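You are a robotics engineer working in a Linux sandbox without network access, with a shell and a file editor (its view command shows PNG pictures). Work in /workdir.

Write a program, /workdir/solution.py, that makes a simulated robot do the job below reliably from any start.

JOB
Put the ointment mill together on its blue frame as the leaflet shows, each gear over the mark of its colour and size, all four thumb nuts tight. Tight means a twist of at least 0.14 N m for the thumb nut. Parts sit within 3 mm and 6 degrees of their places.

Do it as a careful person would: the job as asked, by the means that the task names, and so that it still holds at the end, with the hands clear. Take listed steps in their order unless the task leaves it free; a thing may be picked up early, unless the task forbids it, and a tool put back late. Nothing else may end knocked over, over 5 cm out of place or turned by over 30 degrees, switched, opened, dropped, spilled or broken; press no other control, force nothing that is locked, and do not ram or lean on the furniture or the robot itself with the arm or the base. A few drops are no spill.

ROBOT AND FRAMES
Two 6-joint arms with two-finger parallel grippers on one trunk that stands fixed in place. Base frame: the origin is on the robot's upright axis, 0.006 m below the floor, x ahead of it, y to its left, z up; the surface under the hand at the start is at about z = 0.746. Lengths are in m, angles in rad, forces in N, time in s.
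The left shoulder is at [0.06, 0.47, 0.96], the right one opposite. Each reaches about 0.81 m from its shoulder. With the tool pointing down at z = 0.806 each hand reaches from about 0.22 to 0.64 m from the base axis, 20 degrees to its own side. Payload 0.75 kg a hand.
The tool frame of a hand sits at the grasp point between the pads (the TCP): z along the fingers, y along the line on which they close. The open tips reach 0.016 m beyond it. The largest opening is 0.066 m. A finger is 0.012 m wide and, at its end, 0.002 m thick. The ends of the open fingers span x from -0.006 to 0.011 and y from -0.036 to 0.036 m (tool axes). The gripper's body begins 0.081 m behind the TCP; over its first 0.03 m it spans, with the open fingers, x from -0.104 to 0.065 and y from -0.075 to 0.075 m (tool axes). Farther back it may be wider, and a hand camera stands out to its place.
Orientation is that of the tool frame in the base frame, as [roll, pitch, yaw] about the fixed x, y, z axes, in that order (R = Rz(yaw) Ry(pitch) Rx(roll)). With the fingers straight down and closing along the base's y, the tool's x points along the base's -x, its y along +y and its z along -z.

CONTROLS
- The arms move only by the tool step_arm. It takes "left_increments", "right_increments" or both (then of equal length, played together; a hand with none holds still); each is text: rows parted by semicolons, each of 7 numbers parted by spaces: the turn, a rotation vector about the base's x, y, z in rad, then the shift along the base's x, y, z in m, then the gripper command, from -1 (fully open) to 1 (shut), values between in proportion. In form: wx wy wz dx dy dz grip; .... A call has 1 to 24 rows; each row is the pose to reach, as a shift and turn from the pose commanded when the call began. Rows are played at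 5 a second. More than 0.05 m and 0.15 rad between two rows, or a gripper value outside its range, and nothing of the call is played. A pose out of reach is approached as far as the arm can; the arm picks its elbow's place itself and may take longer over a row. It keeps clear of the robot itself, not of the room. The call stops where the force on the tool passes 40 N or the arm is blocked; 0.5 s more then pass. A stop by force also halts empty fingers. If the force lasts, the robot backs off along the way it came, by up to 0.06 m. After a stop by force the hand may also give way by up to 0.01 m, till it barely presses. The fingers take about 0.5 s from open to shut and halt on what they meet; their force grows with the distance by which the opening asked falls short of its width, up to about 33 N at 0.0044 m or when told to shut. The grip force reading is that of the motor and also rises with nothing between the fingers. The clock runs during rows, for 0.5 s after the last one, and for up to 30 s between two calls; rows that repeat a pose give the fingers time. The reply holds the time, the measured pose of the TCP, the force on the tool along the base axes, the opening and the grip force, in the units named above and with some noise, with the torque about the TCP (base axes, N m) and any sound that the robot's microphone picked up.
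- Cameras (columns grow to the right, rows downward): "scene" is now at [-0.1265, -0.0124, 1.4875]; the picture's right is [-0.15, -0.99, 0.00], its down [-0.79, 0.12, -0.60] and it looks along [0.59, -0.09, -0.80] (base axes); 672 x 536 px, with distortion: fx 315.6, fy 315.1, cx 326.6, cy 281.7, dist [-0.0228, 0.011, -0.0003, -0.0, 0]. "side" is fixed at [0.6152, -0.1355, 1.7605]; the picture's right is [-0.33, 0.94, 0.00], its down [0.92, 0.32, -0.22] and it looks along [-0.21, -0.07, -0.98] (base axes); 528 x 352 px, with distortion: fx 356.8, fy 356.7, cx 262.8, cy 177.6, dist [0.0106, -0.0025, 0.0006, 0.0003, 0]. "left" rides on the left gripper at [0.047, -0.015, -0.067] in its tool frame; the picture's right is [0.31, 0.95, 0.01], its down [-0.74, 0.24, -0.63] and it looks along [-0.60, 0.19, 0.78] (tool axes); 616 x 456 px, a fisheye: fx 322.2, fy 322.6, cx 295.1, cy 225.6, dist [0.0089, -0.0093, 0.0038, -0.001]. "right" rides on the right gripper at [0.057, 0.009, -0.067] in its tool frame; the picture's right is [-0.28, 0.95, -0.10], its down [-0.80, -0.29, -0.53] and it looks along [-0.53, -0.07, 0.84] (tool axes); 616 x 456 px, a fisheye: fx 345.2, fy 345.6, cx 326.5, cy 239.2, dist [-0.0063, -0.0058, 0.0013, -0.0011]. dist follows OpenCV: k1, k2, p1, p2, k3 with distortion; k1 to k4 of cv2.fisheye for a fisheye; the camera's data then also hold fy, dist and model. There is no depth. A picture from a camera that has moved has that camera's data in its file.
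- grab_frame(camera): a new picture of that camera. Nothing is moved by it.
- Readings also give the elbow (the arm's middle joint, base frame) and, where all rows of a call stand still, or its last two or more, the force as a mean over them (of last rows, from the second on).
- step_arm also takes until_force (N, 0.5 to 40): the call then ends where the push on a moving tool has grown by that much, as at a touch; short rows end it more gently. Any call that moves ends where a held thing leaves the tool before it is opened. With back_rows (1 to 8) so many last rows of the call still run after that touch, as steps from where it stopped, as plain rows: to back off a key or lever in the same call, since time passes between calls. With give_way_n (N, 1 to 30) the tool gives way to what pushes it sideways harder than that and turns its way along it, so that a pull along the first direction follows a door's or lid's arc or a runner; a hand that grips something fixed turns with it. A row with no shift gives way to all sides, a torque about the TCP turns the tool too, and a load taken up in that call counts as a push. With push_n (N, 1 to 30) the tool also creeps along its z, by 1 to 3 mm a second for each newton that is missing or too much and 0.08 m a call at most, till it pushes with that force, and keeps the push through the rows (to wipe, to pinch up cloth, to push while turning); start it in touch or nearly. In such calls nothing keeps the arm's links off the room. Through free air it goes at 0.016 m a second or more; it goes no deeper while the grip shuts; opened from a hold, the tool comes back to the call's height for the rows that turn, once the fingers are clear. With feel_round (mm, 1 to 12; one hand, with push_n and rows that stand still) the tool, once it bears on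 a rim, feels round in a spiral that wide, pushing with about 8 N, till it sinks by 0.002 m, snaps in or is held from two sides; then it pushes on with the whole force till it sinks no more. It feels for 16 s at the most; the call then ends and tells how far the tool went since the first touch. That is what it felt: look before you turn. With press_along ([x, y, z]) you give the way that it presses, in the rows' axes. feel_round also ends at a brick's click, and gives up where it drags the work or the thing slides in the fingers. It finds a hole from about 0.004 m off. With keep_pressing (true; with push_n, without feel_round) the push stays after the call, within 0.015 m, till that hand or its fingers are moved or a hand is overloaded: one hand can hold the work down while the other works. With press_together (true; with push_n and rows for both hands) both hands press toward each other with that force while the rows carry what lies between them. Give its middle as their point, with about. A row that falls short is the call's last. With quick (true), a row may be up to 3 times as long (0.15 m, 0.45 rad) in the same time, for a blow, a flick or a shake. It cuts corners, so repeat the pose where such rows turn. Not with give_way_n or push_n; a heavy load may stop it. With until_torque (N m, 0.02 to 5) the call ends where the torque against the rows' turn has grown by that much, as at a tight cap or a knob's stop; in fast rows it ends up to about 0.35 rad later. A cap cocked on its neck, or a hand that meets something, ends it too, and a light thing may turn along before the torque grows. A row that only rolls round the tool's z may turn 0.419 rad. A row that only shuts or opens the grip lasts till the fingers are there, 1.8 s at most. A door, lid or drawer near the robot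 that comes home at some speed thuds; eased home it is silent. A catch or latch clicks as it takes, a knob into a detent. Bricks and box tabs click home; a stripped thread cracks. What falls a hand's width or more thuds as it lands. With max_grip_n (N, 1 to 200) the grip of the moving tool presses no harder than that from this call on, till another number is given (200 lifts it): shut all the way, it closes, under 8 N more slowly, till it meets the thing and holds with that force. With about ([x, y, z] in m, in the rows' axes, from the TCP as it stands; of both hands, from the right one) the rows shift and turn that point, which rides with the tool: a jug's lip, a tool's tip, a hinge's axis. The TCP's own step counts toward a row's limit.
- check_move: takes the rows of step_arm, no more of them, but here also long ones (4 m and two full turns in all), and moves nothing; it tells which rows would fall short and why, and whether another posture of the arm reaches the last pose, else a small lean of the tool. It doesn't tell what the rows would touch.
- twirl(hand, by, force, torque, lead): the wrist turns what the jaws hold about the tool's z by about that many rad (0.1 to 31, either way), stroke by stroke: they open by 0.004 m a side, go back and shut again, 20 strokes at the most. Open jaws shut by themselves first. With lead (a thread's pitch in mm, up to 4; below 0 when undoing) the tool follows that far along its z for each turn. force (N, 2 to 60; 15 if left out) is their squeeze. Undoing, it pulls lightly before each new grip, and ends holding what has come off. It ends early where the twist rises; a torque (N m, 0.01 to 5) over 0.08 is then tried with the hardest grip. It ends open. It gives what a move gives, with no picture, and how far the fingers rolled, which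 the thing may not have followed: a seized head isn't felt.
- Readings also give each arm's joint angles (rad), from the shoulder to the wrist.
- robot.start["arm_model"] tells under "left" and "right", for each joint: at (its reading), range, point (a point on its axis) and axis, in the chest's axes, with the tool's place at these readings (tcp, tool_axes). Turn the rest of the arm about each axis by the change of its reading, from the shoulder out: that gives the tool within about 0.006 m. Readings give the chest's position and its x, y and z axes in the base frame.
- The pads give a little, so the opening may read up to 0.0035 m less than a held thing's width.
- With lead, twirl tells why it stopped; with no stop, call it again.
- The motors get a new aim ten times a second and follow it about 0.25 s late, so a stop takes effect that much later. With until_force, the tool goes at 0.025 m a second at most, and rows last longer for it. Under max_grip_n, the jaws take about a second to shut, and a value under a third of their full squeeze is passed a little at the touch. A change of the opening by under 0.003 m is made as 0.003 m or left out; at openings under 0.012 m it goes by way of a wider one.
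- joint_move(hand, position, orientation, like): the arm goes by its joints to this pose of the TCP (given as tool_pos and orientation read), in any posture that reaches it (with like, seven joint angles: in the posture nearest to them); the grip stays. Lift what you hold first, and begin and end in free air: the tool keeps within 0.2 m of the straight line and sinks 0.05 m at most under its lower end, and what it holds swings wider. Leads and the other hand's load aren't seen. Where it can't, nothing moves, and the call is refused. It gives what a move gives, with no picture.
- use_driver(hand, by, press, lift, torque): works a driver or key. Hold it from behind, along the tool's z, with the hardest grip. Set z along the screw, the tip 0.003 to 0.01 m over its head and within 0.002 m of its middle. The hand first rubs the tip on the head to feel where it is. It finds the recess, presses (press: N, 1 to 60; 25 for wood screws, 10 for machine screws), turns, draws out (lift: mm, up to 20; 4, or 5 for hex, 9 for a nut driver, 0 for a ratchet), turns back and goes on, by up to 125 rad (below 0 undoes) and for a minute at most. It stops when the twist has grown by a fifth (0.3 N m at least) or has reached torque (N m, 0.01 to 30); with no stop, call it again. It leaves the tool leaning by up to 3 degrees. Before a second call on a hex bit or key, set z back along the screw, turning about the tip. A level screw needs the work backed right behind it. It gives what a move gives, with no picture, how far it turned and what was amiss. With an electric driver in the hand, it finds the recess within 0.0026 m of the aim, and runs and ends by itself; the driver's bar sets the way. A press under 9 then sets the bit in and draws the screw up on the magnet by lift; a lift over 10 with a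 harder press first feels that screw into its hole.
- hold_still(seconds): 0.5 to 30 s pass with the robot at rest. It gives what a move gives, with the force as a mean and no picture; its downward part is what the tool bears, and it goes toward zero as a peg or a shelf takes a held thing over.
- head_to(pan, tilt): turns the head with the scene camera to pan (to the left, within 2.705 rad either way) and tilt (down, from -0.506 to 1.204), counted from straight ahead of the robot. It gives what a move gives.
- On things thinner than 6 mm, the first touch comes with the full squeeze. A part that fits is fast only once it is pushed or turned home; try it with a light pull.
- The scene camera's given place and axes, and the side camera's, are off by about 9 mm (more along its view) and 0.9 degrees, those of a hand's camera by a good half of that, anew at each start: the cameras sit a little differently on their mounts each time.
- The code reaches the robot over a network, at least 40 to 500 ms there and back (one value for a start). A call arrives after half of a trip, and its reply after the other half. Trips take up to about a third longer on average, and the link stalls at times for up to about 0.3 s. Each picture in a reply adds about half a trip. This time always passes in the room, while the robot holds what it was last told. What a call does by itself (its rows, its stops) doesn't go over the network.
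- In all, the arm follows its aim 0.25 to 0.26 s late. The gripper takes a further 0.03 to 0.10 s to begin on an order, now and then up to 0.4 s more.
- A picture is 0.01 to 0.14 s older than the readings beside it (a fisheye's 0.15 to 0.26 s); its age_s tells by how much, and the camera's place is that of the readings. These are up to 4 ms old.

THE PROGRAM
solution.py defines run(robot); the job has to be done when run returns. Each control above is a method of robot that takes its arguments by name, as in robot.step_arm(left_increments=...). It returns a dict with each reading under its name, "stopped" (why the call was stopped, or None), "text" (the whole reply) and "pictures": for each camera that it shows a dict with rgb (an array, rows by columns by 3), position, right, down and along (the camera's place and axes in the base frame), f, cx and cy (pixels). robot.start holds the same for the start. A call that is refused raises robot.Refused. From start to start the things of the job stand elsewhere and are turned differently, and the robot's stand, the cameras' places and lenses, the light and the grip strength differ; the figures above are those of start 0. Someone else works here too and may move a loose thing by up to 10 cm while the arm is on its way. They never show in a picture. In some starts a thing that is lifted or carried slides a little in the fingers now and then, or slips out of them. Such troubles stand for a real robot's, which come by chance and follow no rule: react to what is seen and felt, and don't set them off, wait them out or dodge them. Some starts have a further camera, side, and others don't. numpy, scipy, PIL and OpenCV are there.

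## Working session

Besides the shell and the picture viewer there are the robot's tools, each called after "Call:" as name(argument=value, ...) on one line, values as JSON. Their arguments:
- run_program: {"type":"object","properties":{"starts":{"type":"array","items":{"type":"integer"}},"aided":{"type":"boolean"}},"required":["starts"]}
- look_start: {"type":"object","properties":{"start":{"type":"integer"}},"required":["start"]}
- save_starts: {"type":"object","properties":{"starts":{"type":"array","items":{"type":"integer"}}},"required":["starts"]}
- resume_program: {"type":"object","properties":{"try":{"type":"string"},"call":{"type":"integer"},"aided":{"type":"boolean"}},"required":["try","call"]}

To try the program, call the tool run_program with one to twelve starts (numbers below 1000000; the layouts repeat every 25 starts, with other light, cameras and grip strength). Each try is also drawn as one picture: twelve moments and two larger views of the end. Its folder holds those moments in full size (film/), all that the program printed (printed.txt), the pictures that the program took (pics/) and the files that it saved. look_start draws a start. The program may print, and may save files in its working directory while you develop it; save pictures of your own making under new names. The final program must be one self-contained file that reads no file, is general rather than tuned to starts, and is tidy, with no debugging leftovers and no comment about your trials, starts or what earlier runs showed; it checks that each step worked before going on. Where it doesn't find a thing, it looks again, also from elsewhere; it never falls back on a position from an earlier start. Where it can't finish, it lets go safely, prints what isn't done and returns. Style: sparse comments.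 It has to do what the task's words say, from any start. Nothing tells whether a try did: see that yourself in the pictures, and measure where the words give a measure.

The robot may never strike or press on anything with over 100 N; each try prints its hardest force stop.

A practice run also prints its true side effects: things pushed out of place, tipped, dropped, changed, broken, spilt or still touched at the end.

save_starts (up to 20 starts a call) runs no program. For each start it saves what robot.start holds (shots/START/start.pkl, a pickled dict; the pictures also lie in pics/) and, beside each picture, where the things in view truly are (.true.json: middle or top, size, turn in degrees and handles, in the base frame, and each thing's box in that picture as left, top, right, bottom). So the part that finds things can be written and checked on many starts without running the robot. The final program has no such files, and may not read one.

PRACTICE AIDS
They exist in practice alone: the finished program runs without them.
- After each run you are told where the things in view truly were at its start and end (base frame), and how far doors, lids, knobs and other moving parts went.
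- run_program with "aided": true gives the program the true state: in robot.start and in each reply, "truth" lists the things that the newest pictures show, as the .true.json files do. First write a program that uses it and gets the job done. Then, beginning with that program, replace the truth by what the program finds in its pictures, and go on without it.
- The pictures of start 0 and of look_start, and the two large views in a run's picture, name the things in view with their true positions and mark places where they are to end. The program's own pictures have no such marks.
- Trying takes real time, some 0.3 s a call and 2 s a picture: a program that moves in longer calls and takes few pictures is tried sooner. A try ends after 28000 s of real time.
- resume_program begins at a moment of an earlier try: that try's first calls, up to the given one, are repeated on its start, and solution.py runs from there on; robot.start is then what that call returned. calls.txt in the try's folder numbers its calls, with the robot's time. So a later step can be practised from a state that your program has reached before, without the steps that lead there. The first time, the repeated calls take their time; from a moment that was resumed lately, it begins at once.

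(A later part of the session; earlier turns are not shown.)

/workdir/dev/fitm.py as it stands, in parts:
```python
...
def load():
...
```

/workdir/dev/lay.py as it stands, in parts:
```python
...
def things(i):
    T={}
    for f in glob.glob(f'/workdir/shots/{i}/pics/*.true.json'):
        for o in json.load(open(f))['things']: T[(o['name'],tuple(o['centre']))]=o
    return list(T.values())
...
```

```bash
cd /workdir; cat src/c_models.py src/d_view.py
```

```text
# ---------------------------------------------------------------- the kit (mm; x right, y to the rear, z up)

def frame_shape():
    s = Shape(4.0)
    s.box((-102, 102), (-119, 119), (0, 12), "blue", 1.2)
    s.box((-53.5, 53.5), (89, 108.7), (12, 57.7), "blue", 0.9)
    teeth = ((-47, -17.6), (5.6, 19.4), (42.6, 56.4), (79.6, 108.7))
    for side in (-1, 1):
        xs = (53.5 * side, 70.2 * side)
        s.box(xs, (-47, 108.7), (12, 70), "blue", 0.9)
        for i, (a, b) in enumerate(teeth):
            s.prism(xs, [(a, 70), (b, 70), (a, 86), (b, 86), (a + 2 * (i > 0), 88.1), (b - 2 * (i < 3), 88.1)],
                    "blue", 0.9)
        for end in (-1, 1):
            s.drum((62 * side, 31 + 69 * end, 88), (62 * side, 31 + 69 * end, 134), 2.9, "steel", 0.8)
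            s.drum((87 * side, 31 + 74 * end, 12), (87 * side, 31 + 74 * end, 22), 3, "steel", 0.8)
        s.drum((12 * side, -43, 12), (12 * side, -43, 22), 3, "steel", 0.8)
        s.patch((73.8 * side, 96.3 * side), (-34.3, 96.1), 12.2)
    for side, y, half in ((1, -6, 12), (1, 31, 20.8), (-1, 31, 11), (-1, 68, 22)):
        s.patch((76.2 * side, 93.9 * side), (y - half, y + half), 12.2)
    s.patch((-97.3, -34.8), (-107.6, -87.1), 12.2)
    s.ring((0, -87.4, 16.6), EZ, 26.4)
    s.ring((0, -87.4, 16.6), EZ, 28.8, 0.5)
    return s.finish()


def roller_shape(red, green):
    s = Shape()
    s.drum((-52.2, 0, 0), (52.2, 0, 0), 18.1, "white", 1.8)
    for side, radius, paint in ((-1, red, "red"), (1, green, "green")):
        s.box((54.3 * side, 69.9 * side), (-10.9, 10.9), (-12.2, 12.2), "brass", 0.3)
        s.box((54.6 * side, 69.7 * side), (-5.9, 5.9), (12.2, 30), "brass", 0.3)
        if radius:
            s.drum((78 * side, 0, 0), (86 * side, 0, 0), radius, paint, weight=0.5)
    return s.finish()


def bar_shape():
    s = Shape()
    s.box((-9, 9), (-80, 80), (0, 11.9), "steel", 0.3)
    s.drum((0, 18.5, 11.9), (0, 18.5, 21), 2.6, "steel", 0.8)
    for y in (-69, 69):
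        s.ring((0, y, 11.9), EZ, 3.2, 1.5)
    return s.finish()


def guard_shape():
    s = Shape(4.0)
    s.box((7.8, 11), (-66, 66), (0, 98), "yellow", 1)
    s.box((-11, 11), (-82, 82), (98, 101), "yellow", 1)
    for end in (-1, 1):
        s.box((-11, 11), (66 * end, 82 * end), (0, 98), "yellow", 1)
    s.box((3.2, 8.8), (-21.7, 21.7), (101, 121), "yellow", 1)
    return s.finish()


def hopper_shape():
    s = Shape()
    corners = ((1, 1), (1, -1), (-1, -1), (-1, 1))
    for i in range(4):
        s.block([(a * (x - wall), b * (y - wall), z) for a, b in (corners[i], corners[i - 1])
                 for x, y, z in ((44, 8.1, 0), (50, 23, 42)) for wall in (0, 2.1)], "steel")
    for side in (-1, 1):
        s.box((46.2 * side, 71 * side), (-9.8, 9.8), (18.2, 21.5), "steel")
        s.ring((62 * side, 0, 21.5), EZ, 3.6)
    return s.finish()


def chute_shape():
    s = Shape()
    s.box((-21.9, 21.9), (-8.8, 8.8), (0, 42.5), "black", 0.5)
    ends = ((18.6, -28, 41), (48.6, 16, 61.3))
    s.block([(side * x, y, z - d) for x, y, z in ends for side in (-1, 1) for d in (0, 3.3)], "steel")
    for side in (-1, 1):
        s.block([(side * (x - w), y, z + d) for x, y, z in ends for w in (0, 2.6) for d in (0, 11.9)], "steel")
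    return s.finish()


def pot_shape():
    s = Shape()
    s.drum((0, 0, 0), (0, 0, 32.1), 25, "steel")
    s.ring((0, 0, 32.1), EZ, 22.2)
    return s.finish()


def nut_shape():
    s = Shape(2.0)
    s.drum((0, 0, 5), (0, 0, 16.2), 13, "black", 2.2)
    s.drum((0, 0, 0), (0, 0, 5), 7.4, "black", rims=(True, False))
    s.ring((0, 0, 16.2), EZ, 2.9)
    s.ring((0, 0, 0), -EZ, 2.9)
    return s.finish()


# ---------------------------------------------------------------- the hand (mm, tool axes)

TIP = np.array([3.8, 0, 15.3]) * MM
WEDGE = np.array([(-1.1, 0, 15.3), (8.8, 0, 15.3), (8.8, 1.6, 15.3), (-1.1, 1.6, 15.3),
                  (-13.9, 3.4, -22), (16.4, 3.4, -22), (16.4, 17.5, -22), (-13.9, 17.5, -22)])


def finger_shape(side):
    s = Shape()
    knee = [(x, y, -44) for x in (-22, 21.5) for y in (5.3, 27)]
    root = [(x, y, z) for x, z in ((-24, -50), (29, -50), (32, -58), (-24, -81), (28, -81)) for y in (5.3, 34)]
    for corners in (WEDGE, np.vstack([WEDGE[4:], knee]), np.vstack([knee, root])):
        s.block(corners * [1, side, 1], "black")
    return s.finish()


def palm_shape():
    s = Shape(8.0)
    s.box((-35, 35), (-75, 75), (-125, -81), "black")
    s.box((-106, -35), (-46, 46), (-150, -95), "black")
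    s.box((-35, 35), (-32, 32), (-230, -125), "black")
    return s.finish()


FINGERS = {side: finger_shape(side) for side in (-1, 1)}
PALM = palm_shape()


# ---------------------------------------------------------------- pictures

def camera_pose(picture):
    u, _, vt = np.linalg.svd(np.array([picture["right"], picture["down"], picture["along"]]).T)
    return pose(picture["position"], u @ vt)


class Body:
    """A shape at a pose."""

    def __init__(self, shape, T, scale=1.0):
        self.shape, self.T, self.scale = shape, T, scale

    def local(self, points):
        return apply(inv(self.T), points) / self.scale

    def world(self, points):
        return apply(self.T, np.asarray(points) * self.scale)

    @property
    def middle(self):
        return self.world(self.shape.middle)

    def hides(self, eye, points, grow):
        eye, points = self.local(eye), self.local(points)
        near = norm(np.cross(unit(points - eye), self.shape.middle - eye)) < self.shape.reach + grow
        if near.any():
            near[near] = np.isfinite(self.shape.crossings(eye, points[near], grow)).any(1)
        return near


class View:
    """A picture with its lens and the pose of its camera."""

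    def __init__(self, picture, T):
        self.T = T
        self.rgb = np.ascontiguousarray(picture["rgb"], dtype=np.uint8)
        self.size = np.array(self.rgb.shape[1::-1])
        self.focal = np.array([picture["f"], picture.get("fy", picture["f"])])
        self.centre = np.array([picture["cx"], picture["cy"]])
        self.fisheye = picture.get("model") == "fisheye"
        self.dist = np.r_[picture.get("dist", ()), np.zeros(5)]
        self.image = cv2.GaussianBlur(np.sqrt(self.rgb.astype(np.float32) + 12) * 20, (0, 0), 0.6)
        self.free = np.zeros(self.rgb.shape[:2], np.uint8)
        self.free[3:-3, 3:-3] = 1
        if self.fisheye:
            rows, columns = np.indices(self.free.shape)
            self.free[np.hypot(columns - self.size[0] / 2, rows - self.size[1] / 2) > 0.44 * norm(self.size)] = 0

    @property
    def eye(self):
        return self.T[:3, 3]

    def _lens(self, points):
        x, y, z = np.moveaxis(points, -1, 0)
        k = self.dist
        if self.fisheye:
            r = np.maximum(np.hypot(x, y), 1e-9)
            angle = np.arctan2(r, z)
            a2 = np.minimum(angle * angle, 2)
            gain = angle * (1 + a2 * (k[0] + a2 * (k[1] + a2 * (k[2] + a2 * k[3])))) / r
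            return np.stack([x * gain, y * gain], -1)
        x, y = x / np.maximum(z, 1e-3), y / np.maximum(z, 1e-3)
        r2 = np.minimum(x * x + y * y, 3)
        gain = 1 + r2 * (k[0] + r2 * (k[1] + r2 * k[4])) + 2 * k[2] * y + 2 * k[3] * x
        return np.stack([x * gain + k[3] * r2, y * gain + k[2] * r2], -1)

    def project(self, points):
        return self._lens((points - self.eye) @ self.T[:3, :3]) * self.focal + self.centre

    def rays(self, pixels):
        wanted = (np.asarray(pixels, float) - self.centre) / self.focal
        guess = wanted.copy()
        for _ in range(5):
            r = np.maximum(norm(guess), 1e-9)[..., None]
            ray = np.concatenate([guess, r / np.tan(r) if self.fisheye else np.ones_like(r)], -1)
            guess = guess + wanted - self._lens(ray)
        return unit(ray) @ self.T[:3, :3].T

    def cell(self, pixels):
        index = np.clip(np.rint(pixels), 0, self.size - 1).astype(np.intp)
        return index[..., 1], index[..., 0]

    def shows(self, pixels):
        return self.free[self.cell(pixels)] > 0

    def edges(self, body, others=()):
        """The body's visible edge points: places, tangents, weights and sample numbers."""
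        points, tangents, weights, index = body.shape.outline(body.local(self.eye))
        points, tangents = body.world(points), tangents @ body.T[:3, :3].T
        keep = self.shows(self.project(points)) & (norm(np.cross(unit(points - self.eye), tangents)) > 0.2)
        for other in others:
            if other is not body and keep.any():
                ends = points[keep] + 2 * MM * unit(self.eye - points[keep])
                keep[keep] = ~other.hides(self.eye, ends, 0.3 * MM)
        return points[keep], tangents[keep], weights[keep], index[keep]

    def normals(self, points, tangents):
        along = unit(self.project(points + 1e-4 * tangents) - self.project(points))
        return np.stack([-along[..., 1], along[..., 0]], -1)

    def slopes(self, points, normals):
        """Pixels along each normal for a metre that its point moves."""
        pixels = self.project(points)
        return np.stack([((self.project(points + 1e-5 * e) - pixels) * normals).sum(1) for e in np.eye(3)], 1) / 1e-5

    def steps(self, pixels, normals, span, count=4):
        """Offsets and strengths of the clearest changes of colour along each normal."""
        offsets = np.arange(-span - 1.5, span + 1.6, 0.5)
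        line = pixels[:, None] + offsets[:, None] * normals[:, None]
        along = (normals[:, ::-1] * [1, -1])[:, None]
        profile = sum(cv2.remap(self.image, (line + d * along).astype(np.float32), None, cv2.INTER_CUBIC,
                                borderMode=cv2.BORDER_REPLICATE) for d in (-1.5, -0.5, 0.5, 1.5)) / 4
        change = norm(profile[:, 2:] - profile[:, :-2]) / np.sqrt(3)
        before, here, after = change[:, :-2], change[:, 1:-1], change[:, 2:]
        nearby = cv2.dilate(change, np.ones((1, 11), np.uint8))[:, 1:-1]
        peak = (here > before) & (here >= after) & (here > 0.35 * nearby) & self.shows(line[:, 2:-2])
        place = offsets[2:-2] + 0.25 * (after - before) / np.maximum(2 * here - before - after, 1e-6)
        strength = np.where(peak, here, 0)
        best = np.argsort(-strength, 1)[:, :count]
        strength = np.take_along_axis(strength, best, 1)
        return np.where(strength > 0, np.take_along_axis(place, best, 1), 99), strength
```

```bash
cd /workdir; cat dev/fitm.py dev/base0.py dev/kin0.py dev/lay.py dev/mont.py; cat tmp/t.py
```

```text
import sys,pickle,json,glob,os
for f in ('src/a_geom.py','src/b_shape.py','dev/models_p.py','src/d_view.py'): exec(open('/workdir/'+f).read())
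sys.path.insert(0,'/workdir/dev'); from mont import mont; from lay import things
from scipy.spatial import cKDTree
np.set_printoptions(precision=2,suppress=True,linewidth=200)
S=0.9567
FIX={'f.bev','f.pz','r.tz'}
def from_truth(o,S):
    sh=build(o['name']); T=flat_pose(*o['centre'],o['yaw']*DEG); m=sh.middle.copy()
    if 'roller' in o['name']: m=np.array({'d':(0,0,4),'f':(-7.5,0,3.5),'o':(7.5,0,6)}[o['name'][0]])*MM
    b=Body(sh,T@pose(-m*S),S); b.name=o['name']; b.T0=b.T.copy()
    if 'roller' not in o['name']: b.T[2,3]=b.T0[2,3]=0.7457
    return b
def darkmask(v):
    g=cv2.GaussianBlur(v.rgb,(0,0),1.5).astype(int); d=((g.max(2)<75)&(g.max(2)-g.min(2)<14)).astype(np.uint8)
    d=cv2.morphologyEx(d,cv2.MORPH_OPEN,np.ones((3,3),np.uint8))
    n,l=cv2.connectedComponents(d); m=np.isin(l,[k for k in np.unique(l[-3]) if k]).astype(np.uint8)
    v.free[cv2.dilate(m,np.ones((11,11),np.uint8))>0]=0
def overlay(v,bodies,sc=2,focus=None,pad=15,size=None,others=None):
    P=[v.project(v.edges(b,others or bodies)[0]) for b in bodies]
    x0,y0,x1,y1=0,0,*v.size
    if focus is not None:
        q=v.project(focus.world(focus.shape.corners)); x0,y0=np.maximum(q.min(0)-pad,0).astype(int); x1,y1=np.minimum(q.max(0)+pad,v.size).astype(int)
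    if size: sc=min(size[0]/(x1-x0),size[1]/(y1-y0))
    im=cv2.resize(v.rgb[y0:y1,x0:x1,::-1],None,fx=sc,fy=sc,interpolation=cv2.INTER_CUBIC)
    im=(255*(im/255.)**0.75).astype(np.uint8)
    for p in np.vstack(P): cv2.circle(im,tuple(np.rint(((p-[x0,y0]+.5)*sc-.5)*8).astype(int).tolist()),9,(255,0,255),-1,cv2.LINE_AA,3)
    return im
def load():
    if os.path.exists('/workdir/dev/par.json'):
        for k,d in json.load(open('/workdir/dev/par.json')).items(): PAR[k].update({a:b for a,b in d.items() if a in PAR[k]})
    bodies=[from_truth(o,S) for o in sorted(things(0),key=lambda o:(o['name'],o['centre'])) if o['name'] in BUILD]
    views={}
    st=pickle.load(open('/workdir/dev/fit.pkl','rb')) if os.path.exists('/workdir/dev/fit.pkl') else dict(v={f:pose(*c) for f,c in pickle.load(open('/workdir/dev/cams0.pkl','rb')).items()},b=[b.T for b in bodies])
    for b,T in zip(bodies,st['b']): b.T=T
    for f,T in st['v'].items():
        p=pickle.load(open('/workdir/'+f,'rb')); v=View(p,T); v.T0=camera_pose(p); darkmask(v); views[f]=v
    return bodies,views
def save(bodies,views):
    pickle.dump(dict(v={f:v.T for f,v in views.items()},b=[b.T for b in bodies]),open('/workdir/dev/fit.pkl','wb')); json.dump(PAR,open('/workdir/dev/par.json','w'))
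def solve(bodies,views,sched,groups='',movebodies=True,psig=1.):
    views=list(views); keys=[(k,a) for k in groups for a in PAR[k] if k+'.'+a not in FIX]; nb=len(bodies);nv=len(views);N=6*(nb+nv)+len(keys)
    for span,sigs in sched:
        D={}
        for name in {b.name for b in bodies}:
            sh=build(name)
            for b in bodies:
                if b.name==name:b.shape=sh
            D[name]={i:build(name,{**PAR[k],a:PAR[k][a]+.02}) for i,(k,a) in enumerate(keys) if k==BUILD[name][0]}
            ft=lambda s:np.c_[s.centre*1000,s.n1+s.n2,s.side*5,abs(s.tangent)*5,s.radius*1000]
            D[name]={i:(s2,cKDTree(ft(s2)).query(ft(sh))[1]) for i,s2 in D[name].items()}
        J=[];O=[];W=[];St=[]
        for iv,v in enumerate(views):
            for ib,b in enumerate(bodies):
                if norm(b.middle-v.eye)>0.45: continue
                P,t,w,idx=v.edges(b,bodies)
                if len(P)<5: continue
                n=v.normals(P,t);g=v.slopes(P,n);o,st=v.steps(v.project(P),n,span)
                j=np.zeros((len(P),N),np.float32); j[:,6*ib:6*ib+6]=np.c_[g,np.cross(P-b.T[:3,3],g)]; j[:,6*(nb+iv):6*(nb+iv)+6]=-np.c_[g,np.cross(P-v.eye,g)]
                sh=b.shape; out=unit(b.local(P)-sh.centre[idx])
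                for i,(s2,m) in D[b.name].items():
                    d=s2.centre[m[idx]]-sh.centre[idx]+out*(s2.radius[m[idx]]-sh.radius[idx])[:,None]
                    d-=(d*sh.tangent[idx]).sum(1)[:,None]*sh.tangent[idx]; d[norm(d)>1e-4]=0
                    j[:,6*(nb+nv)+i]=((d@b.T[:3,:3].T*S/.02)*g).sum(1)
                J.append(j);O.append(o);W.append(w);St.append(st)
        J=np.vstack(J).astype(float);O=np.vstack(O);W=np.concatenate(W);St=np.vstack(St);q=St**2/(St**2+16)
        x0=np.concatenate([gap(b.T0,b.T) for b in bodies]+[gap(v.T0,v.T) for v in views]+[np.zeros(len(keys))])
        sg=np.concatenate([([3e-4,3e-4,3e-4,.01,.01,.005] if 'roller' in b.name else [2e-4,2e-4,1e-5,1e-4,1e-4,.004]) for b in bodies]+[[.01]*3+[.05]*3]*nv+[np.ones(len(keys))*psig])
        if not movebodies: x0[:6*nb]=0;sg[:6*nb]=1e-7
        x=np.zeros(N)
        for sig in sigs:
            for it in range(3):
                r=O-(J@x)[:,None];l=q*np.exp(-.5*(r/sig)**2);k=l.argmax(1);ar=np.arange(len(k));w=W*l[ar,k]/sig**2*.3
                H=J.T@(J*w[:,None])+np.diag(sg**-2.); x=np.linalg.solve(H,J.T@(w*O[ar,k])+x0/sg**2)
        for i,b in enumerate(bodies+views): b.T=nudged(b.T,x[6*i:6*i+6])
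        for i,(k_,a) in enumerate(keys): PAR[k_][a]+=x[6*(nb+nv)+i]
        for k_ in groups:
            for a in PAR[k_]:
                if 'bev' in a or a=='wb': PAR[k_][a]=max(PAR[k_][a],0.01)
    for b in bodies: b.shape=build(b.name)
    return (W*l[ar,k]).sum()/W.sum()
def show(groups):
    for k in groups: print(k,' '.join('%s=%.1f'%x for x in PAR[k].items()))
import numpy as np, cv2, pickle, time
from scipy.spatial.transform import Rotation as Rot
np.set_printoptions(precision=4,suppress=True,linewidth=200)
def unit(v):
    v=np.asarray(v,float); return v/np.linalg.norm(v)
def rv(v): return Rot.from_rotvec(v).as_matrix()
def logr(R): return Rot.from_matrix(R).as_rotvec()
def Rz(a): return rv([0,0,a])
DOWN=np.diag([-1.,1,-1])
def toolR(yaw,tilt=0,side=0):
    return Rz(yaw)@rv([side,0,0])@rv([0,-tilt,0])@DOWN
class B:
    def __init__(s,robot):
        s.r=robot; s.last=robot.start; s.grip={'left':-1,'right':-1}; s.n=0
        s.mount={}
        for h in ('left','right'):
            if h in robot.start['pictures']:
                p,R=s.pose(h); c=robot.start['pictures'][h]
                s.mount[h]=(R.T@(c['position']-p),R.T@np.array([c['right'],c['down'],c['along']]).T)
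    def pose(s,h):
        return np.array(s.last[h+'_tool_pos']),Rot.from_euler('xyz',s.last[h+'_orientation']).as_matrix()
    def rows(s,h,rows,**k):
        t=';'.join(' '.join('%.5f'%x for x in r) for r in rows)
        s.last=s.r.step_arm(**{h+'_increments':t},**k); return s.last
    def rel(s,h,d,w=(0,0,0),v=0.04,hold=0,**k):
        d=np.array(d,float);w=np.array(w,float)
        n=max(1,int(np.ceil(max(np.linalg.norm(d)/v,np.linalg.norm(w)/0.13))))
        m=int(np.ceil(n/20)); n=int(np.ceil(n/m))
        for j in range(m):
            rows=[[*(w/m*(i+1)/n),*(d/m*(i+1)/n),s.grip[h]] for i in range(n)]
            r=s.rows(h,rows+[rows[-1]]*hold,**k)
            if r['stopped']: print('stopped',r['stopped']); break
        return r
    def go(s,h,p,R,it=1,**k):
        for i in range(it):
            p0,R0=s.pose(h)
            r=s.rel(h,np.array(p)-p0,logr(R@R0.T),**k)
            p0,R0=s.pose(h)
            print('go',h,np.array(p),'err mm',(p0-p)*1000,'deg',np.degrees(logr(R0@R.T)),'F',r[h+'_wrist_force'],list(r['pictures']) if 'pictures' in r else None)
        return r
    def setgrip(s,h,g,**k):
        s.grip[h]=g; return s.rows(h,[[0,0,0,0,0,0,g]]*3,**k)
    def shot(s,c,name=None):
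        r=s.r.grab_frame(camera=c); p=dict(r['pictures'][c]); p['reply']={k:v for k,v in r.items() if k!='pictures'}; p['cam']=c
        pickle.dump(p,open('shot%02d.pkl'%s.n,'wb')); s.n+=1; return p
    def look(s,h,target,dist,yaw,tilt,side=0):
        R=toolR(yaw,tilt,side); mp,mR=s.mount[h]
        cam=np.array(target)-dist*(R@mR[:,2]); s.go(h,cam-R@mp,R,hold=1); return s.shot(h)
L1,L2,L3=0.3059,0.3,0.2
def Ry(a): return rv([0,a,0])
SH={'left':np.array([.06,.47,.96]),'right':np.array([.06,-.47,.96])}
def fk(h,q):
    A=Rz(q[0])@Ry(q[1]);Bm=A@Ry(q[2]);R=Bm@Rz(q[3])@Ry(q[4])@Rz(q[5])
    return SH[h]+L1*A[:,2]+L2*Bm[:,2]+L3*R[:,2],R
def ik(h,p,R):
    w=p-L3*R[:,2]-SH[h];d=np.linalg.norm(w)
    e=np.arccos(np.clip((d*d-L1*L1-L2*L2)/(2*L1*L2),-1,1))
    a=np.arctan2(w[1],w[0]);s=np.arctan2(np.hypot(w[0],w[1]),w[2])-np.arctan2(L2*np.sin(e),L1+L2*np.cos(e))
    M=(Rz(a)@Ry(s+e)).T@R
    return np.array([a,s,e,np.arctan2(M[1,2],M[0,2]),np.arccos(M[2,2]),np.arctan2(M[2,1],-M[2,0])])
import json,glob,numpy as np,cv2
def things(i):
    T={}
    for f in glob.glob(f'/workdir/shots/{i}/pics/*.true.json'):
        for o in json.load(open(f))['things']: T[(o['name'],tuple(o['centre']))]=o
    return list(T.values())
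S=350
def px(x,y): return int((0.45-y)*S),int((0.9-x)*S)
def draw(i):
    im=np.full((int(0.75*S),int(1.08*S),3),255,np.uint8)
    for y in (.47,-.47): cv2.circle(im,px(.06,y),int(.58*S),(150,150,150),1)
    for o in things(i):
        a=np.radians(o['yaw']);R=np.array([[np.cos(a),-np.sin(a)],[np.sin(a),np.cos(a)]])
        P=np.array([[1,1],[1,-1],[-1,-1],[-1,1]])*np.array(o['size'][:2])/2@R.T+o['centre'][:2]
        col={'mill frame':(200,80,0),'gear guard':(0,170,220),'thumb nut':(0,0,0),'catch pot':(200,0,200),'outlet chute':(0,0,255),'hopper':(0,150,0),'clamp bar':(90,90,90),'drive roller':(200,0,0),'feed roller':(0,0,255),'outlet roller':(0,180,0)}.get(o['name'],(170,170,120))
        cv2.polylines(im,[np.array([px(*p) for p in P])],True,col,1)
        cv2.line(im,px(*o['centre'][:2]),px(*(o['centre'][:2]+R[:,0]*0.02)),col,1)
    cv2.putText(im,str(i),(3,14),0,0.5,(0,0,0),1); cv2.rectangle(im,(0,0),im.shape[1::-1],(0,0,0))
    return im
if __name__=='__main__':
    L=[draw(i) for i in range(25)]
    cv2.imwrite('/workdir/tmp/m.png',np.vstack([np.hstack(L[5*k:5*k+5]) for k in range(5)]))
    names={}
    for i in range(25):
        T=things(i); s=[o for o in T if o['name']=='mill frame'][0]['size']; s=(s[0]+s[1]+s[2])/(0.195+0.228+0.128)
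        for o in T: names.setdefault(o['name'],[]).append(list(np.array(o['size'])/s)+[o['tilt'],s,o['yaw']])
    for n,v in names.items():
        v=np.array(v); print(n,len(v),(v[:,:3].mean(0)*1000).round(2),v[:,3].max(),v[:,4].min().round(3),v[:,4].max().round(3), sorted(v[:,5].astype(int).tolist()) if n in('clamp bar','gear guard','hopper','outlet chute','drive roller','feed roller','outlet roller') else '')
import sys,pickle,glob,cv2,numpy as np
def load(f):
    if f.endswith('.pkl'): return pickle.load(open(f,'rb'))['rgb'][:,:,::-1].copy()
    return cv2.imread(f)
def mont(ims,out,cols=2,scale=1.0,rot=False,labels=None):
    L=[]
    for i,im in enumerate(ims):
        lab=labels[i] if labels else (im.split('/')[-1] if isinstance(im,str) else str(i))
        if isinstance(im,str): im=load(im)
        if rot: im=im[::-1,::-1]
        im=cv2.resize(im,None,fx=scale,fy=scale,interpolation=cv2.INTER_CUBIC if scale>=1 else cv2.INTER_AREA)
        cv2.putText(im,lab,(3,14),0,0.5,(0,255,255),1); L.append(im)
    h=max(i.shape[0] for i in L);w=max(i.shape[1] for i in L);rows=-(-len(L)//cols)
    W=np.zeros((rows*h,cols*w,3),np.uint8)
    for i,im in enumerate(L): W[(i//cols)*h:(i//cols)*h+im.shape[0],(i%cols)*w:(i%cols)*w+im.shape[1]]=im
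    cv2.imwrite(out,W)
if __name__=='__main__':
    a=sys.argv; mont(a[4:],'/workdir/tmp/m.png',int(a[1]),float(a[2]),a[3]=='r')
exec(open('dev/fing.py').read()); exec(open('src/c_models.py').read())
rv=rot;Rz=lambda a:rot(EZ*a);exec(open('dev/kin0.py').read())
M=pickle.load(open('dev/mounts.pkl','rb'))
def true(h,T):
    x={'left':[13.4,-5,14.4,-41.6,-53.2,-25.8,-6.9,2.6,.9],'right':[3.85,-1.56,.5,-13.6,14.8,32.7,2.75,.5,-.7]}[h];x=np.array(x)/1000
    p,R=fk(h,ik(h,T[:3,3],T[:3,:3])+x[:6]);return pose(p+x[6:],R)
TR=true('right',pose((0.3835,-0.1113,0.913),rot(np.array([-.6055,.122,-1.4084])*DEG)@np.diag([-1,1,-1])))
hand=lambda T,g=.066:[Body(PALM,T)]+[Body(FINGERS[e],T@pose(EY*e*g/2)) for e in (-1,1)]
ims=[]
for i in (0,2):
    p=pickle.load(open('runs/006_start0/shot%02d.pkl'%i,'rb')); v=View(p,true('left',camera_pose(p)@inv(D[0].T0))@M[0]); v.rgb=(255*(v.rgb/255.)**.6).astype(np.uint8)
    im=overlay(v,hand(TR),sc=2)[::-1,::-1]; ims.append(im[:620,400:920].copy())
for k in (52,53,56):
    v=D[k];v.T=M[k]; ims.append(overlay(v,hand(np.eye(4),v.g),sc=.84)[::-1,::-1].copy())
mont(ims,'tmp/m.png',cols=3)
s=pickle.load(open('shots/0/start.pkl','rb'))
v=View(s['pictures']['scene'],camera_pose(s['pictures']['scene'])); r=v.rays([[80,383],[480,341]]); n1=unit(np.cross(*r)); d1=n1@v.eye
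w=View(s['pictures']['side'],camera_pose(s['pictures']['side']))
for px in ([260,89],[500,172]):
    r=w.rays(px); print(w.eye+r*(d1-n1@w.eye)/(n1@r))
p=pickle.load(open('runs/006_start0/shot02.pkl','rb')); w=View(p,true('left',camera_pose(p)@inv(D[0].T0))@M[0])
for px in ([1530-1232,283],[1700-1232,375],[1700-1232,430]):
    r=w.rays([615-px[0],455-px[1]]); print(w.eye+r*(d1-n1@w.eye)/(n1@r), w.eye+r*(0.16-w.eye[0])/r[0])
```

View /workdir/start0/pics/000_scene.png

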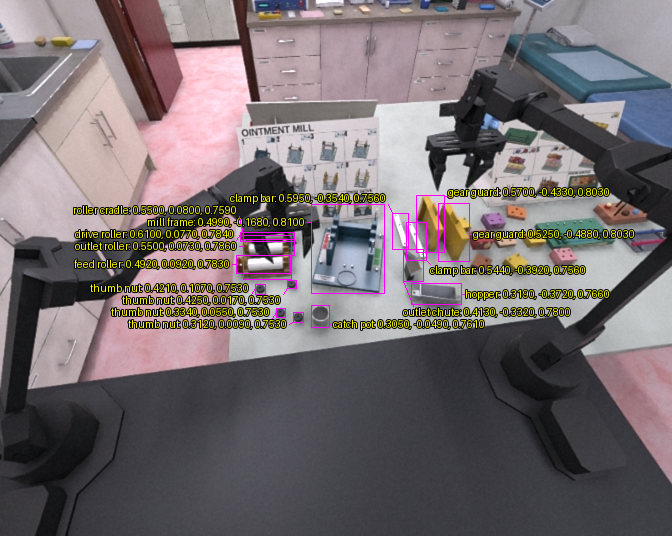

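```bash
cd /workdir; cat dev/fing.py; ls runs/004_start0 runs/005_start0 runs/006_start0; python3 dev/lay.py >/dev/null; python3 -c "
import sys;sys.path.insert(0,'dev')
from lay import *
for o in things(0): print(o)
"
```

```text
exec(open('dev/fitm.py').read())
from scipy.optimize import least_squares
def toolT(r,h): return pose(r[h+'_tool_pos'],Rotation.from_euler('xyz',r[h+'_orientation']).as_matrix())
D=[]
for i in range(25):
    s=pickle.load(open(f'shots/{i}/start.pkl','rb'))
    for h in HANDS:
        p=s['pictures'][h]; v=View(p,inv(toolT(s,h))@camera_pose(p)); v.T0=v.T.copy(); v.g=s[h+'_opening']; v.k=len(D); D.append(v)
for n in range(3,11):
    p=pickle.load(open('runs/006_start0/shot%02d.pkl'%n,'rb')); k=HANDS.index(p['cam']); v=View(p,D[k].T.copy()); v.T0=v.T.copy(); v.g=p['opening']; v.k=k; D.append(v)
runs/004_start0:
calls.txt
film
film.png
pics
printed.txt
shot00.pkl
shot01.pkl
shot02.pkl
shot03.pkl
shot04.pkl
shot05.pkl
shot06.pkl
shot07.pkl
shot08.pkl
shot09.pkl
shot10.pkl
solution.py

runs/005_start0:
calls.txt
film
film.png
pics
printed.txt
shot00.pkl
shot01.pkl
shot02.pkl
shot03.pkl
shot04.pkl
shot05.pkl
shot06.pkl
shot07.pkl
shot08.pkl
shot09.pkl
shot10.pkl
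shot11.pkl
shot12.pkl
shot13.pkl
shot14.pkl
shot15.pkl
shot16.pkl
shot17.pkl
shot18.pkl
shot19.pkl
shot20.pkl
shot21.pkl
shot22.pkl
shot23.pkl
shot24.pkl
shot25.pkl
shot26.pkl
shot27.pkl
shot28.pkl
shot29.pkl
shot30.pkl
shot31.pkl
shot32.pkl
shot33.pkl
shot34.pkl
shot35.pkl
solution.py

runs/006_start0:
calls.txt
film
film.png
log.pkl
pics
printed.txt
shot00.pkl
shot01.pkl
shot02.pkl
shot03.pkl
shot04.pkl
shot05.pkl
shot06.pkl
shot07.pkl
shot08.pkl
shot09.pkl
shot10.pkl
shot11.pkl
shot12.pkl
shot13.pkl
shot14.pkl
shot15.pkl
shot16.pkl
solution.py
{'name': 'mill frame', 'centre': [0.499, -0.168, 0.81], 'size': [0.195, 0.228, 0.128], 'yaw': -109.0, 'tilt': 0, 'foot_top_z': [0.746, 0.874], 'box': [-2, -6, 239, 258]}
{'name': 'drive roller', 'centre': [0.61, 0.077, 0.784], 'size': [0.168, 0.042, 0.05], 'yaw': -94.0, 'tilt': 0, 'foot_top_z': [0.759, 0.809], 'box': [211, 261, 343, 333]}
{'name': 'feed roller', 'centre': [0.492, 0.092, 0.783], 'size': [0.154, 0.044, 0.051], 'yaw': -94.0, 'tilt': 0, 'foot_top_z': [0.758, 0.809], 'box': [257, 196, 402, 280]}
{'name': 'outlet roller', 'centre': [0.55, 0.073, 0.786], 'size': [0.154, 0.034, 0.046], 'yaw': -94.0, 'tilt': 0, 'foot_top_z': [0.763, 0.809], 'box': [227, 233, 356, 308]}
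{'name': 'clamp bar', 'centre': [0.595, -0.354, 0.756], 'size': [0.017, 0.153, 0.02], 'yaw': -94.0, 'tilt': 0, 'foot_top_z': [0.746, 0.766]}
{'name': 'gear guard', 'centre': [0.57, -0.433, 0.803], 'size': [0.021, 0.157, 0.116], 'yaw': -94.0, 'tilt': 0, 'foot_top_z': [0.746, 0.861], 'box': [-53, 101, -16, 138]}
{'name': 'clamp bar', 'centre': [0.544, -0.392, 0.756], 'size': [0.017, 0.153, 0.02], 'yaw': -91.0, 'tilt': 0, 'foot_top_z': [0.746, 0.766], 'box': [-24, 90, 3, 139]}
{'name': 'gear guard', 'centre': [0.525, -0.488, 0.803], 'size': [0.021, 0.157, 0.116], 'yaw': 89.0, 'tilt': 0, 'foot_top_z': [0.746, 0.861], 'box': [-61, 60, -26, 124]}
{'name': 'hopper', 'centre': [0.319, -0.372, 0.766], 'size': [0.136, 0.044, 0.04], 'yaw': -107.0, 'tilt': 0, 'foot_top_z': [0.746, 0.786], 'box': [-40, -64, 54, 43]}
{'name': 'outlet chute', 'centre': [0.413, -0.332, 0.78], 'size': [0.093, 0.042, 0.07], 'yaw': -3.0, 'tilt': 0, 'foot_top_z': [0.746, 0.815], 'box': [-43, 7, 42, 129]}
{'name': 'catch pot', 'centre': [0.305, -0.049, 0.761], 'size': [0.048, 0.048, 0.031], 'yaw': -65.0, 'tilt': 0, 'foot_top_z': [0.746, 0.776], 'box': [218, -33, 286, 28]}
{'name': 'thumb nut', 'centre': [0.312, 0.009, 0.753], 'size': [0.025, 0.024, 0.015], 'yaw': -159.0, 'tilt': 0, 'foot_top_z': [0.746, 0.761], 'box': [304, 14, 337, 44]}
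{'name': 'thumb nut', 'centre': [0.425, 0.017, 0.753], 'size': [0.025, 0.024, 0.015], 'yaw': 169.0, 'tilt': 0, 'foot_top_z': [0.746, 0.761], 'box': [271, 130, 298, 158]}
{'name': 'thumb nut', 'centre': [0.334, 0.055, 0.753], 'size': [0.025, 0.024, 0.015], 'yaw': -168.0, 'tilt': 0, 'foot_top_z': [0.746, 0.761], 'box': [344, 55, 377, 87]}
{'name': 'thumb nut', 'centre': [0.421, 0.107, 0.753], 'size': [0.025, 0.024, 0.015], 'yaw': -163.0, 'tilt': 0, 'foot_top_z': [0.746, 0.761], 'box': [357, 158, 384, 185]}
{'name': 'roller cradle', 'centre': [0.55, 0.08, 0.759], 'size': [0.138, 0.172, 0.028], 'yaw': -94.0, 'tilt': 0, 'foot_top_z': [0.746, 0.773], 'box': [226, 172, 388, 304]}
```

View /workdir/tmp/m.png

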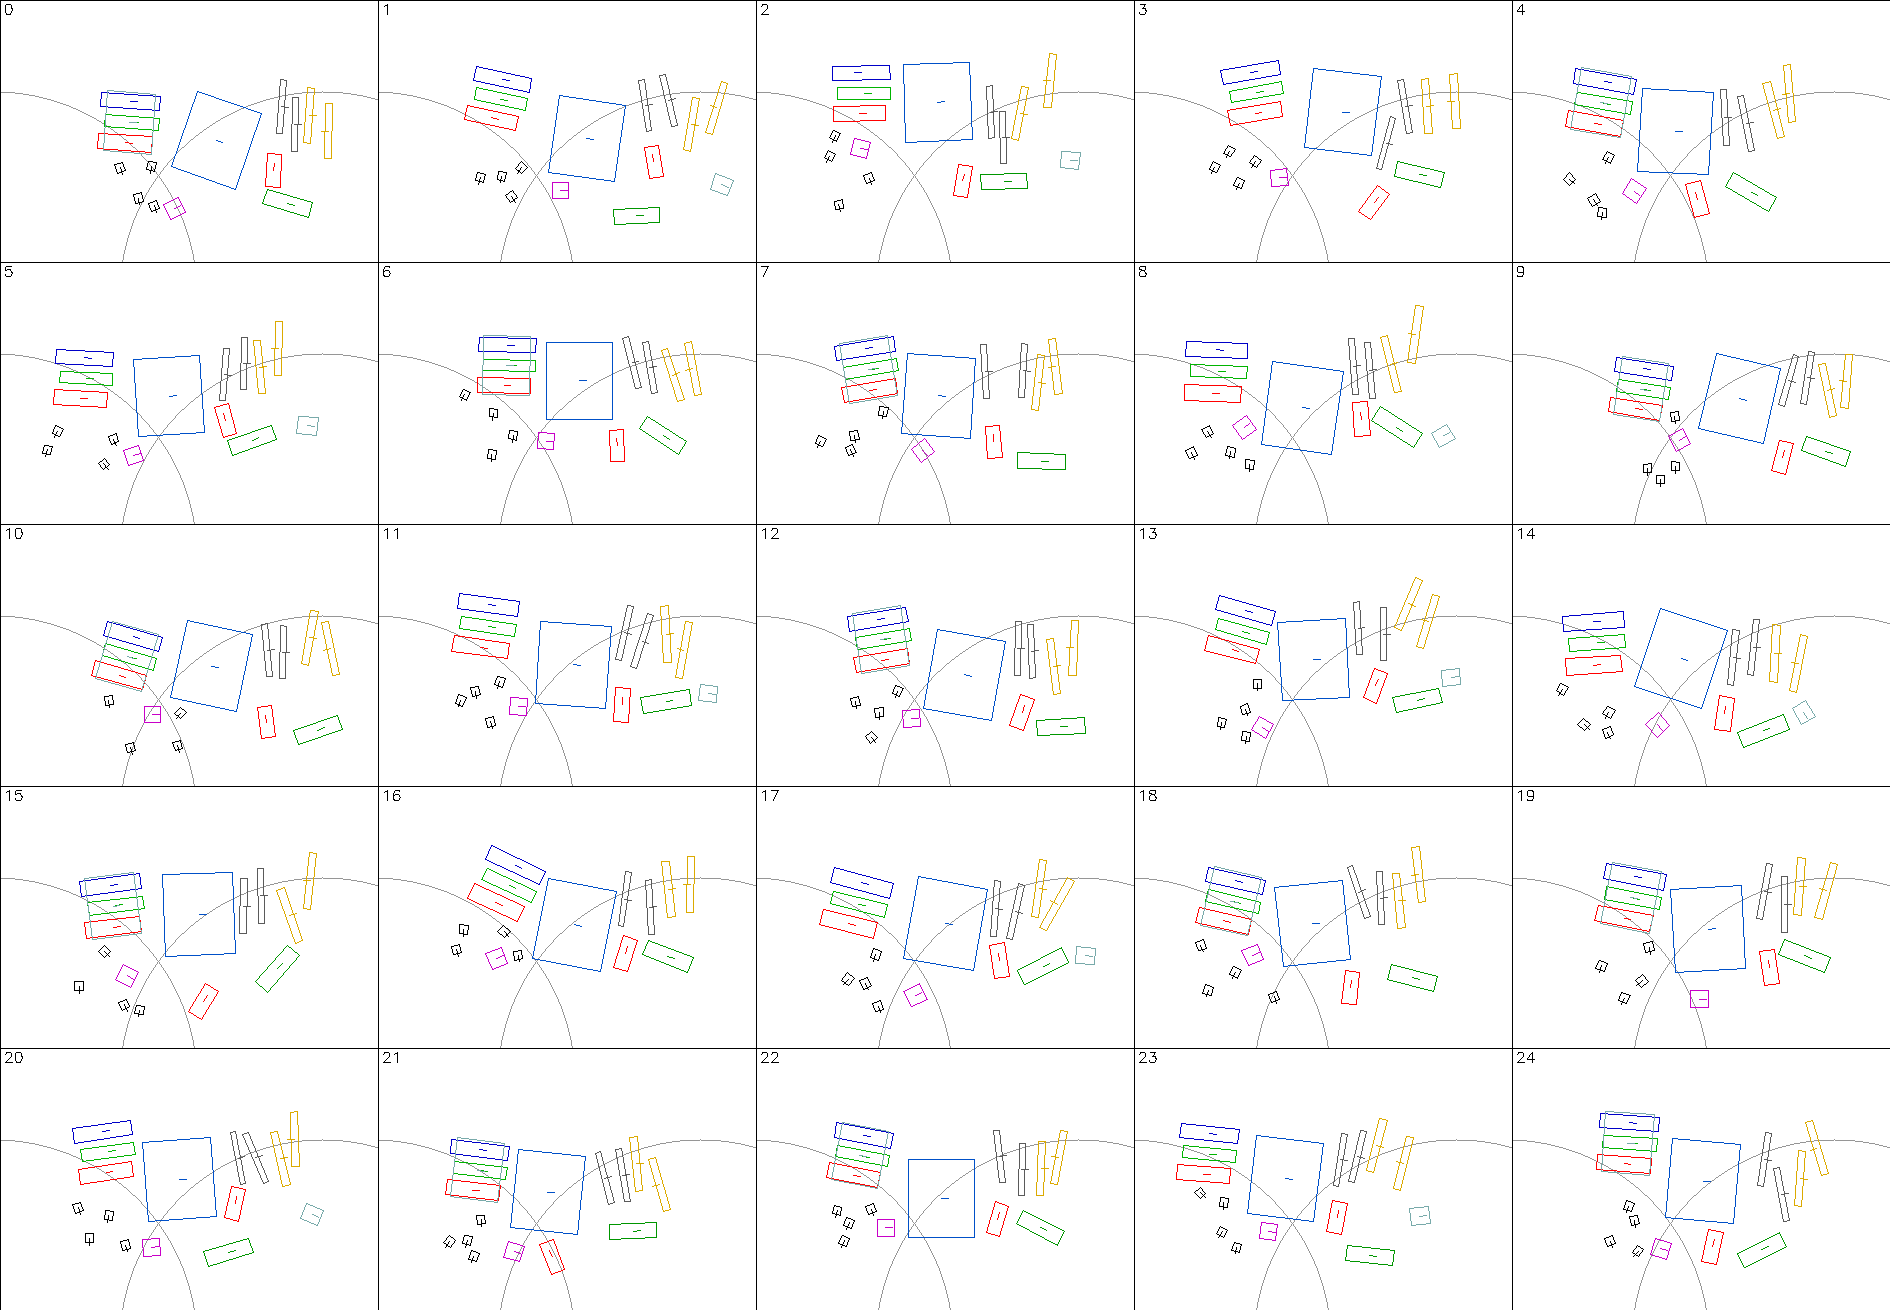

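```bash
cd /workdir; cat dev/e3.py; head -c 5000 runs/006_start0/printed.txt; python3 -c "
import pickle
s=pickle.load(open('shots/0/start.pkl','rb')); print(s['arm_model']['left']); print(list(s))"
```

```text
def run(robot):
    t0=time.time()
    b=B(robot); h='right'
    cmd=[b.pose(h)[0]+[0,0,0.004],DOWN]; log=[]
    def to(q,n=1,tag=''):
        p,R=fk(h,q); d=p-cmd[0]; w=logr(R@cmd[1].T)
        r=b.rows(h,[[*(w*(i+1)/n),*(d*(i+1)/n),b.grip[h]] for i in range(n)])
        cmd[:]=p,R; log.append((tag,q.copy(),ik(h,*b.pose(h)),r[h+'_joint angles'],r[h+'_wrist_force'],r[h+'_ft_torque'],r['time_s']))
    q0=ik(h,np.array([0.38,-0.12,0.92]),toolR(0))
    to(q0,10)
    for j in range(6):
        st=0.003 if j<3 else 0.006
        for k in list(range(1,7))+list(range(5,-7,-1))+list(range(-5,1)):
            q=q0.copy();q[j]+=st*k;to(q,1,j)
    for i in range(3): to(q0,5,'hold')
    pickle.dump(log,open('log.pkl','wb'))
    print('real',time.time()-t0,b.last['time_s'])
    b.go('right',[0.36,-0.03,0.9],toolR(0),it=2)
    for yaw,t in ((-1.57,0.9),(-0.6,0.8),(-2.4,0.8)):
        b.go('left',[0.35,0.1,0.92],toolR(yaw,t))
        b.look('left',[0.36,-0.03,0.93],0.19,yaw,t)
    b.go('left',[0.3,0.3,0.95],toolR(0,-0.6))
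    b.go('right',[0.3,-0.2,0.85],toolR(0,-0.6))
    for hh in ('left','right'):
        for g in (-1,-0.3,0.4,1):
            r=b.setgrip(hh,g); p=b.shot(hh); print(hh,g,r[hh+'_opening'],r[hh+'_finger_force'],b.n-1)
            p['opening']=r[hh+'_opening'];p['tool']=b.pose(hh);pickle.dump(p,open('shot%02d.pkl'%(b.n-1),'wb'))
    b.go('right',[0.35,-0.2,0.95],toolR(0))
    a=np.radians(-19); ex=np.array([np.cos(a),np.sin(a),0]); ey=np.array([-np.sin(a),np.cos(a),0])
    c=np.array([0.499,-0.168,0])-ey*0.0593+ex*0.012
    b.setgrip('right',-0.3)
    b.go('right',c+[0,0,0.92],toolR(a),it=2)
    b.go('right',c+[0,0,0.82],toolR(a),it=2); p=b.shot('right')
    r=b.setgrip('right',1); print(r['right_opening'],r['right_finger_force'])
    for i in range(5):
        r=b.rel('right',[-0.025,-0.002,0],v=0.005,hold=1); p=b.shot('side')
        print(r['right_tool_pos'],r['right_orientation'],r['right_wrist_force'],[ (o['centre'],o['yaw']) for o in p['reply']['truth'] if o['name']=='mill frame'])
    b.rel('right',[0.01,0,0])
    b.setgrip('right',-0.3)
    b.rel('right',[0,0,0.15])
    print('real',time.time()-t0,b.last['time_s'])
real 87.78733825683594 122.4
go right [ 0.36 -0.03  0.9 ] err mm [ 23.3 -81.4  13. ] deg [-0.6055  0.122  -1.4084] F [-6.6, -13.3, 0.2] []
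go right [ 0.36 -0.03  0.9 ] err mm [ 23.5 -81.3  13. ] deg [-0.6055  0.122  -1.4084] F [-6.9, -14.0, -0.2] []
go left [0.35 0.1  0.92] err mm [-5.4 -5.4  8.3] deg [-0.1117  0.4487 -1.4017] F [0.0, -0.3, 3.8] []
go left [0.3392 0.0758 0.9263] err mm [-4.8406  2.2227 -3.3138] deg [ 0.2862  0.5572 -0.7324] F [-4.7, 4.8, 2.9] []
go left [0.35 0.1  0.92] err mm [-1.7 -7.4 -6.3] deg [ -1.6652  -0.167  -19.2843] F [3.8, -6.4, -3.3] []
go left [0.2611 0.0126 0.9369] err mm [ 86.157   78.5189 -22.094 ] deg [ -1.4364  -0.7753 -19.5219] F [5.7, -6.9, -4.3] []
go left [0.35 0.1  0.92] err mm [-4.3 -8.9 -6. ] deg [-1.2082  0.4967 82.9716] F [0.9, -5.0, -4.7] []
go left [0.4239 0.0566 0.9369] err mm [ 2.472  -2.2971  6.806 ] deg [-0.6175  1.8513  0.0236] F [-15.4, 10.3, -0.6] []
go left [0.3  0.3  0.95] err mm [-0.2 -1.9  0.7] deg [ 0.4111  0.7413 -1.2886] F [8.4, -4.1, -2.9] []
go right [ 0.3  -0.2   0.85] err mm [4.  1.3 6.9] deg [ 0.7374 -1.0918 -0.9897] F [0.3, 0.2, 2.8] []
left -1 0.0659 0.0 3
left -0.3 0.043 0.0 4
left 0.4 0.02 0.1 5
left 1 0.0 26.0 6
right -1 0.0659 0.1 7
right -0.3 0.043 0.0 8
right 0.4 0.02 0.1 9
right 1 0.0 25.5 10
go right [ 0.35 -0.2   0.95] err mm [ 1.5  0.6 -9. ] deg [-0.7799  1.3745  0.1006] F [9.4, 7.9, 0.0] []
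go right [ 0.491 -0.228  0.92 ] err mm [ 0.56   -2.0239  2.6   ] deg [ 0.0625 -0.8084  0.2897] F [-10.0, -6.0, -1.8] []
go right [ 0.491 -0.228  0.92 ] err mm [-0.74    0.2761  0.5   ] deg [ 0.0221 -0.0076 -0.1135] F [-12.4, -7.6, -1.5] []
go right [ 0.491 -0.228  0.82 ] err mm [-0.34    1.7761  8.1   ] deg [ 0.2091 -0.3755 -0.1699] F [1.4, 0.5, 3.3] []
go right [ 0.491 -0.228  0.82 ] err mm [-2.74    0.6761 -2.9   ] deg [-0.2258  0.5025 -0.1694] F [-4.7, -3.0, 3.3] []
0.016 32.8
[0.48, -0.2289, 0.8172] [3.114, 0.032, 2.815] [29.7, 15.1, -0.6] [([0.492, -0.172, 0.81], -110.0)]
[0.4586, -0.2356, 0.8173] [3.115, 0.032, 2.792] [29.6, 13.2, 0.0] [([0.475, -0.18, 0.81], -111.0)]
[0.4373, -0.2411, 0.817] [3.119, 0.03, 2.77] [30.4, 11.8, -0.1] [([0.457, -0.187, 0.81], -112.0)]
[0.4136, -0.2462, 0.8167] [3.121, 0.03, 2.754] [27.9, 9.7, -0.9] [([0.437, -0.194, 0.81], -113.0)]
[0.3874, -0.2499, 0.8162] [3.124, 0.026, 2.735] [26.7, 6.6, -3.7] [([0.415, -0.199, 0.81], -114.0)]
real 146.45630645751953 177.2
{'at': [0.99641, 0.71052, 0.0, 0.78348, 0.00262, 1.66522, 0.99065], 'range': [[-3.05433, 3.05433], [-1.81514, 1.22173], [0.0, 0.0], [0.03491, 3.10669], [-3.05433, 3.05433], [-1.8326, 2.19911], [-3.05433, 3.05433]], 'point': [[0.06, 0.47, -0.048], [0.06, 0.47, 0.0], [0.06, 0.47, 0.0], [0.1908, 0.2679, 0.1886], [0.2992, 0.1005, 0.2039], [0.3534, 0.0168, 0.2116], [0.3522, 0.0181, 0.1069]], 'axis': [[0.0, 0.0, -1.0], [0.8395, 0.5434, 0.0], [0.0, 0.0, 0.0], [0.8395, 0.5434, 0.0], [-0.5418, 0.837, -0.0768], [0.8396, 0.5432, -0.0026], [0.0117, -0.0133, 0.9998]], 'slides': [False, False, False, False, False, False, False], 'tcp': [0.3511, 0.0194, 0.0119], 'tool_axes': [[-0.9999, 0.005, 0.011], [0.0052, 0.9999, 0.0132], [-0.0109, 0.0133, -0.9999]]}
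['stopped', 'text', 'time_s', 'left_tool_pos', 'left_orientation', 'left_wrist_force', 'left_ft_torque', 'left_opening', 'left_finger_force', 'left_joint angles', 'left_elbow', 'right_tool_pos', 'right_orientation', 'right_wrist_force', 'right_ft_torque', 'right_opening', 'right_finger_force', 'right_joint angles', 'right_elbow', 'chest position', 'chest axes', 'head pan, tilt', 'pictures', 'arm_model']
```

```bash
cd /workdir; python3 -c "
import pickle,numpy as np,cv2
L=pickle.load(open('runs/006_start0/log.pkl','rb'))
q0=L[0][1]
C=np.array([l[1]-q0 for l in L])*1000; Q=np.array([l[2]-q0 for l in L])*1000
im=np.full((900,1300,3),255,np.uint8)
for j in range(6):
    y0=75+150*j; k=2.2 if j<3 else 1.6
    cv2.line(im,(0,y0),(1300,y0),(200,200,200))
    for A,c in ((C,(0,0,255)),(Q,(255,0,0))):
        cv2.polylines(im,[np.c_[np.arange(len(L))*8.5+10,y0-A[:,j]*k].astype(np.int32)],False,c,1,cv2.LINE_AA)
cv2.imwrite('tmp/m.png',im)
print(np.c_[C[:,1],Q[:,1]][[0]+list(range(24,52))].round(1).T); print(np.array([l[4] for l in L])[24:50].T)
"
```

```text
[[  0.    0.    3.    6.    9.   12.   15.   18.   15.   12.    9.    6.
    3.    0.   -3.   -6.   -9.  -12.  -15.  -18.  -15.  -12.   -9.   -6.
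   -3.    0.    0.    0.    0. ]
 [ -7.3   6.1   7.3   7.2   7.4  11.6  15.6  15.4  15.3  15.3  15.1  15.4
   15.4  14.4  14.9  15.4  15.4  15.7  15.4  15.5  15.5  15.4  15.6  15.6
   15.2  14.9  16.1  16.1  15.8]]
[[-0.3 -2.4 -0.7  0.5 -3.8 -1.3  1.4 -2.6 -2.4 -4.8  3.1  2.7 -0.3  2.3
   1.   3.4  4.9  4.   2.7  4.2  8.4  7.9  2.7 -3.   1.6  0.6]
 [-0.7 -3.4 -0.8  0.3 -3.6 -1.4  1.2 -2.7 -3.5 -6.2  3.   2.2 -0.9  2.3
   0.   4.3  5.7  3.5  3.2  4.6  8.7  8.2  2.9 -5.5  3.   0.6]
 [ 1.4  0.4  2.7  3.7  1.8  2.6  3.5  3.   0.3 -0.7  0.8 -0.3 -1.  -1.5
  -2.2 -2.3 -2.  -5.2 -4.4 -3.5 -1.  -2.1 -1.7 -2.7  0.6 -1.2]]
```

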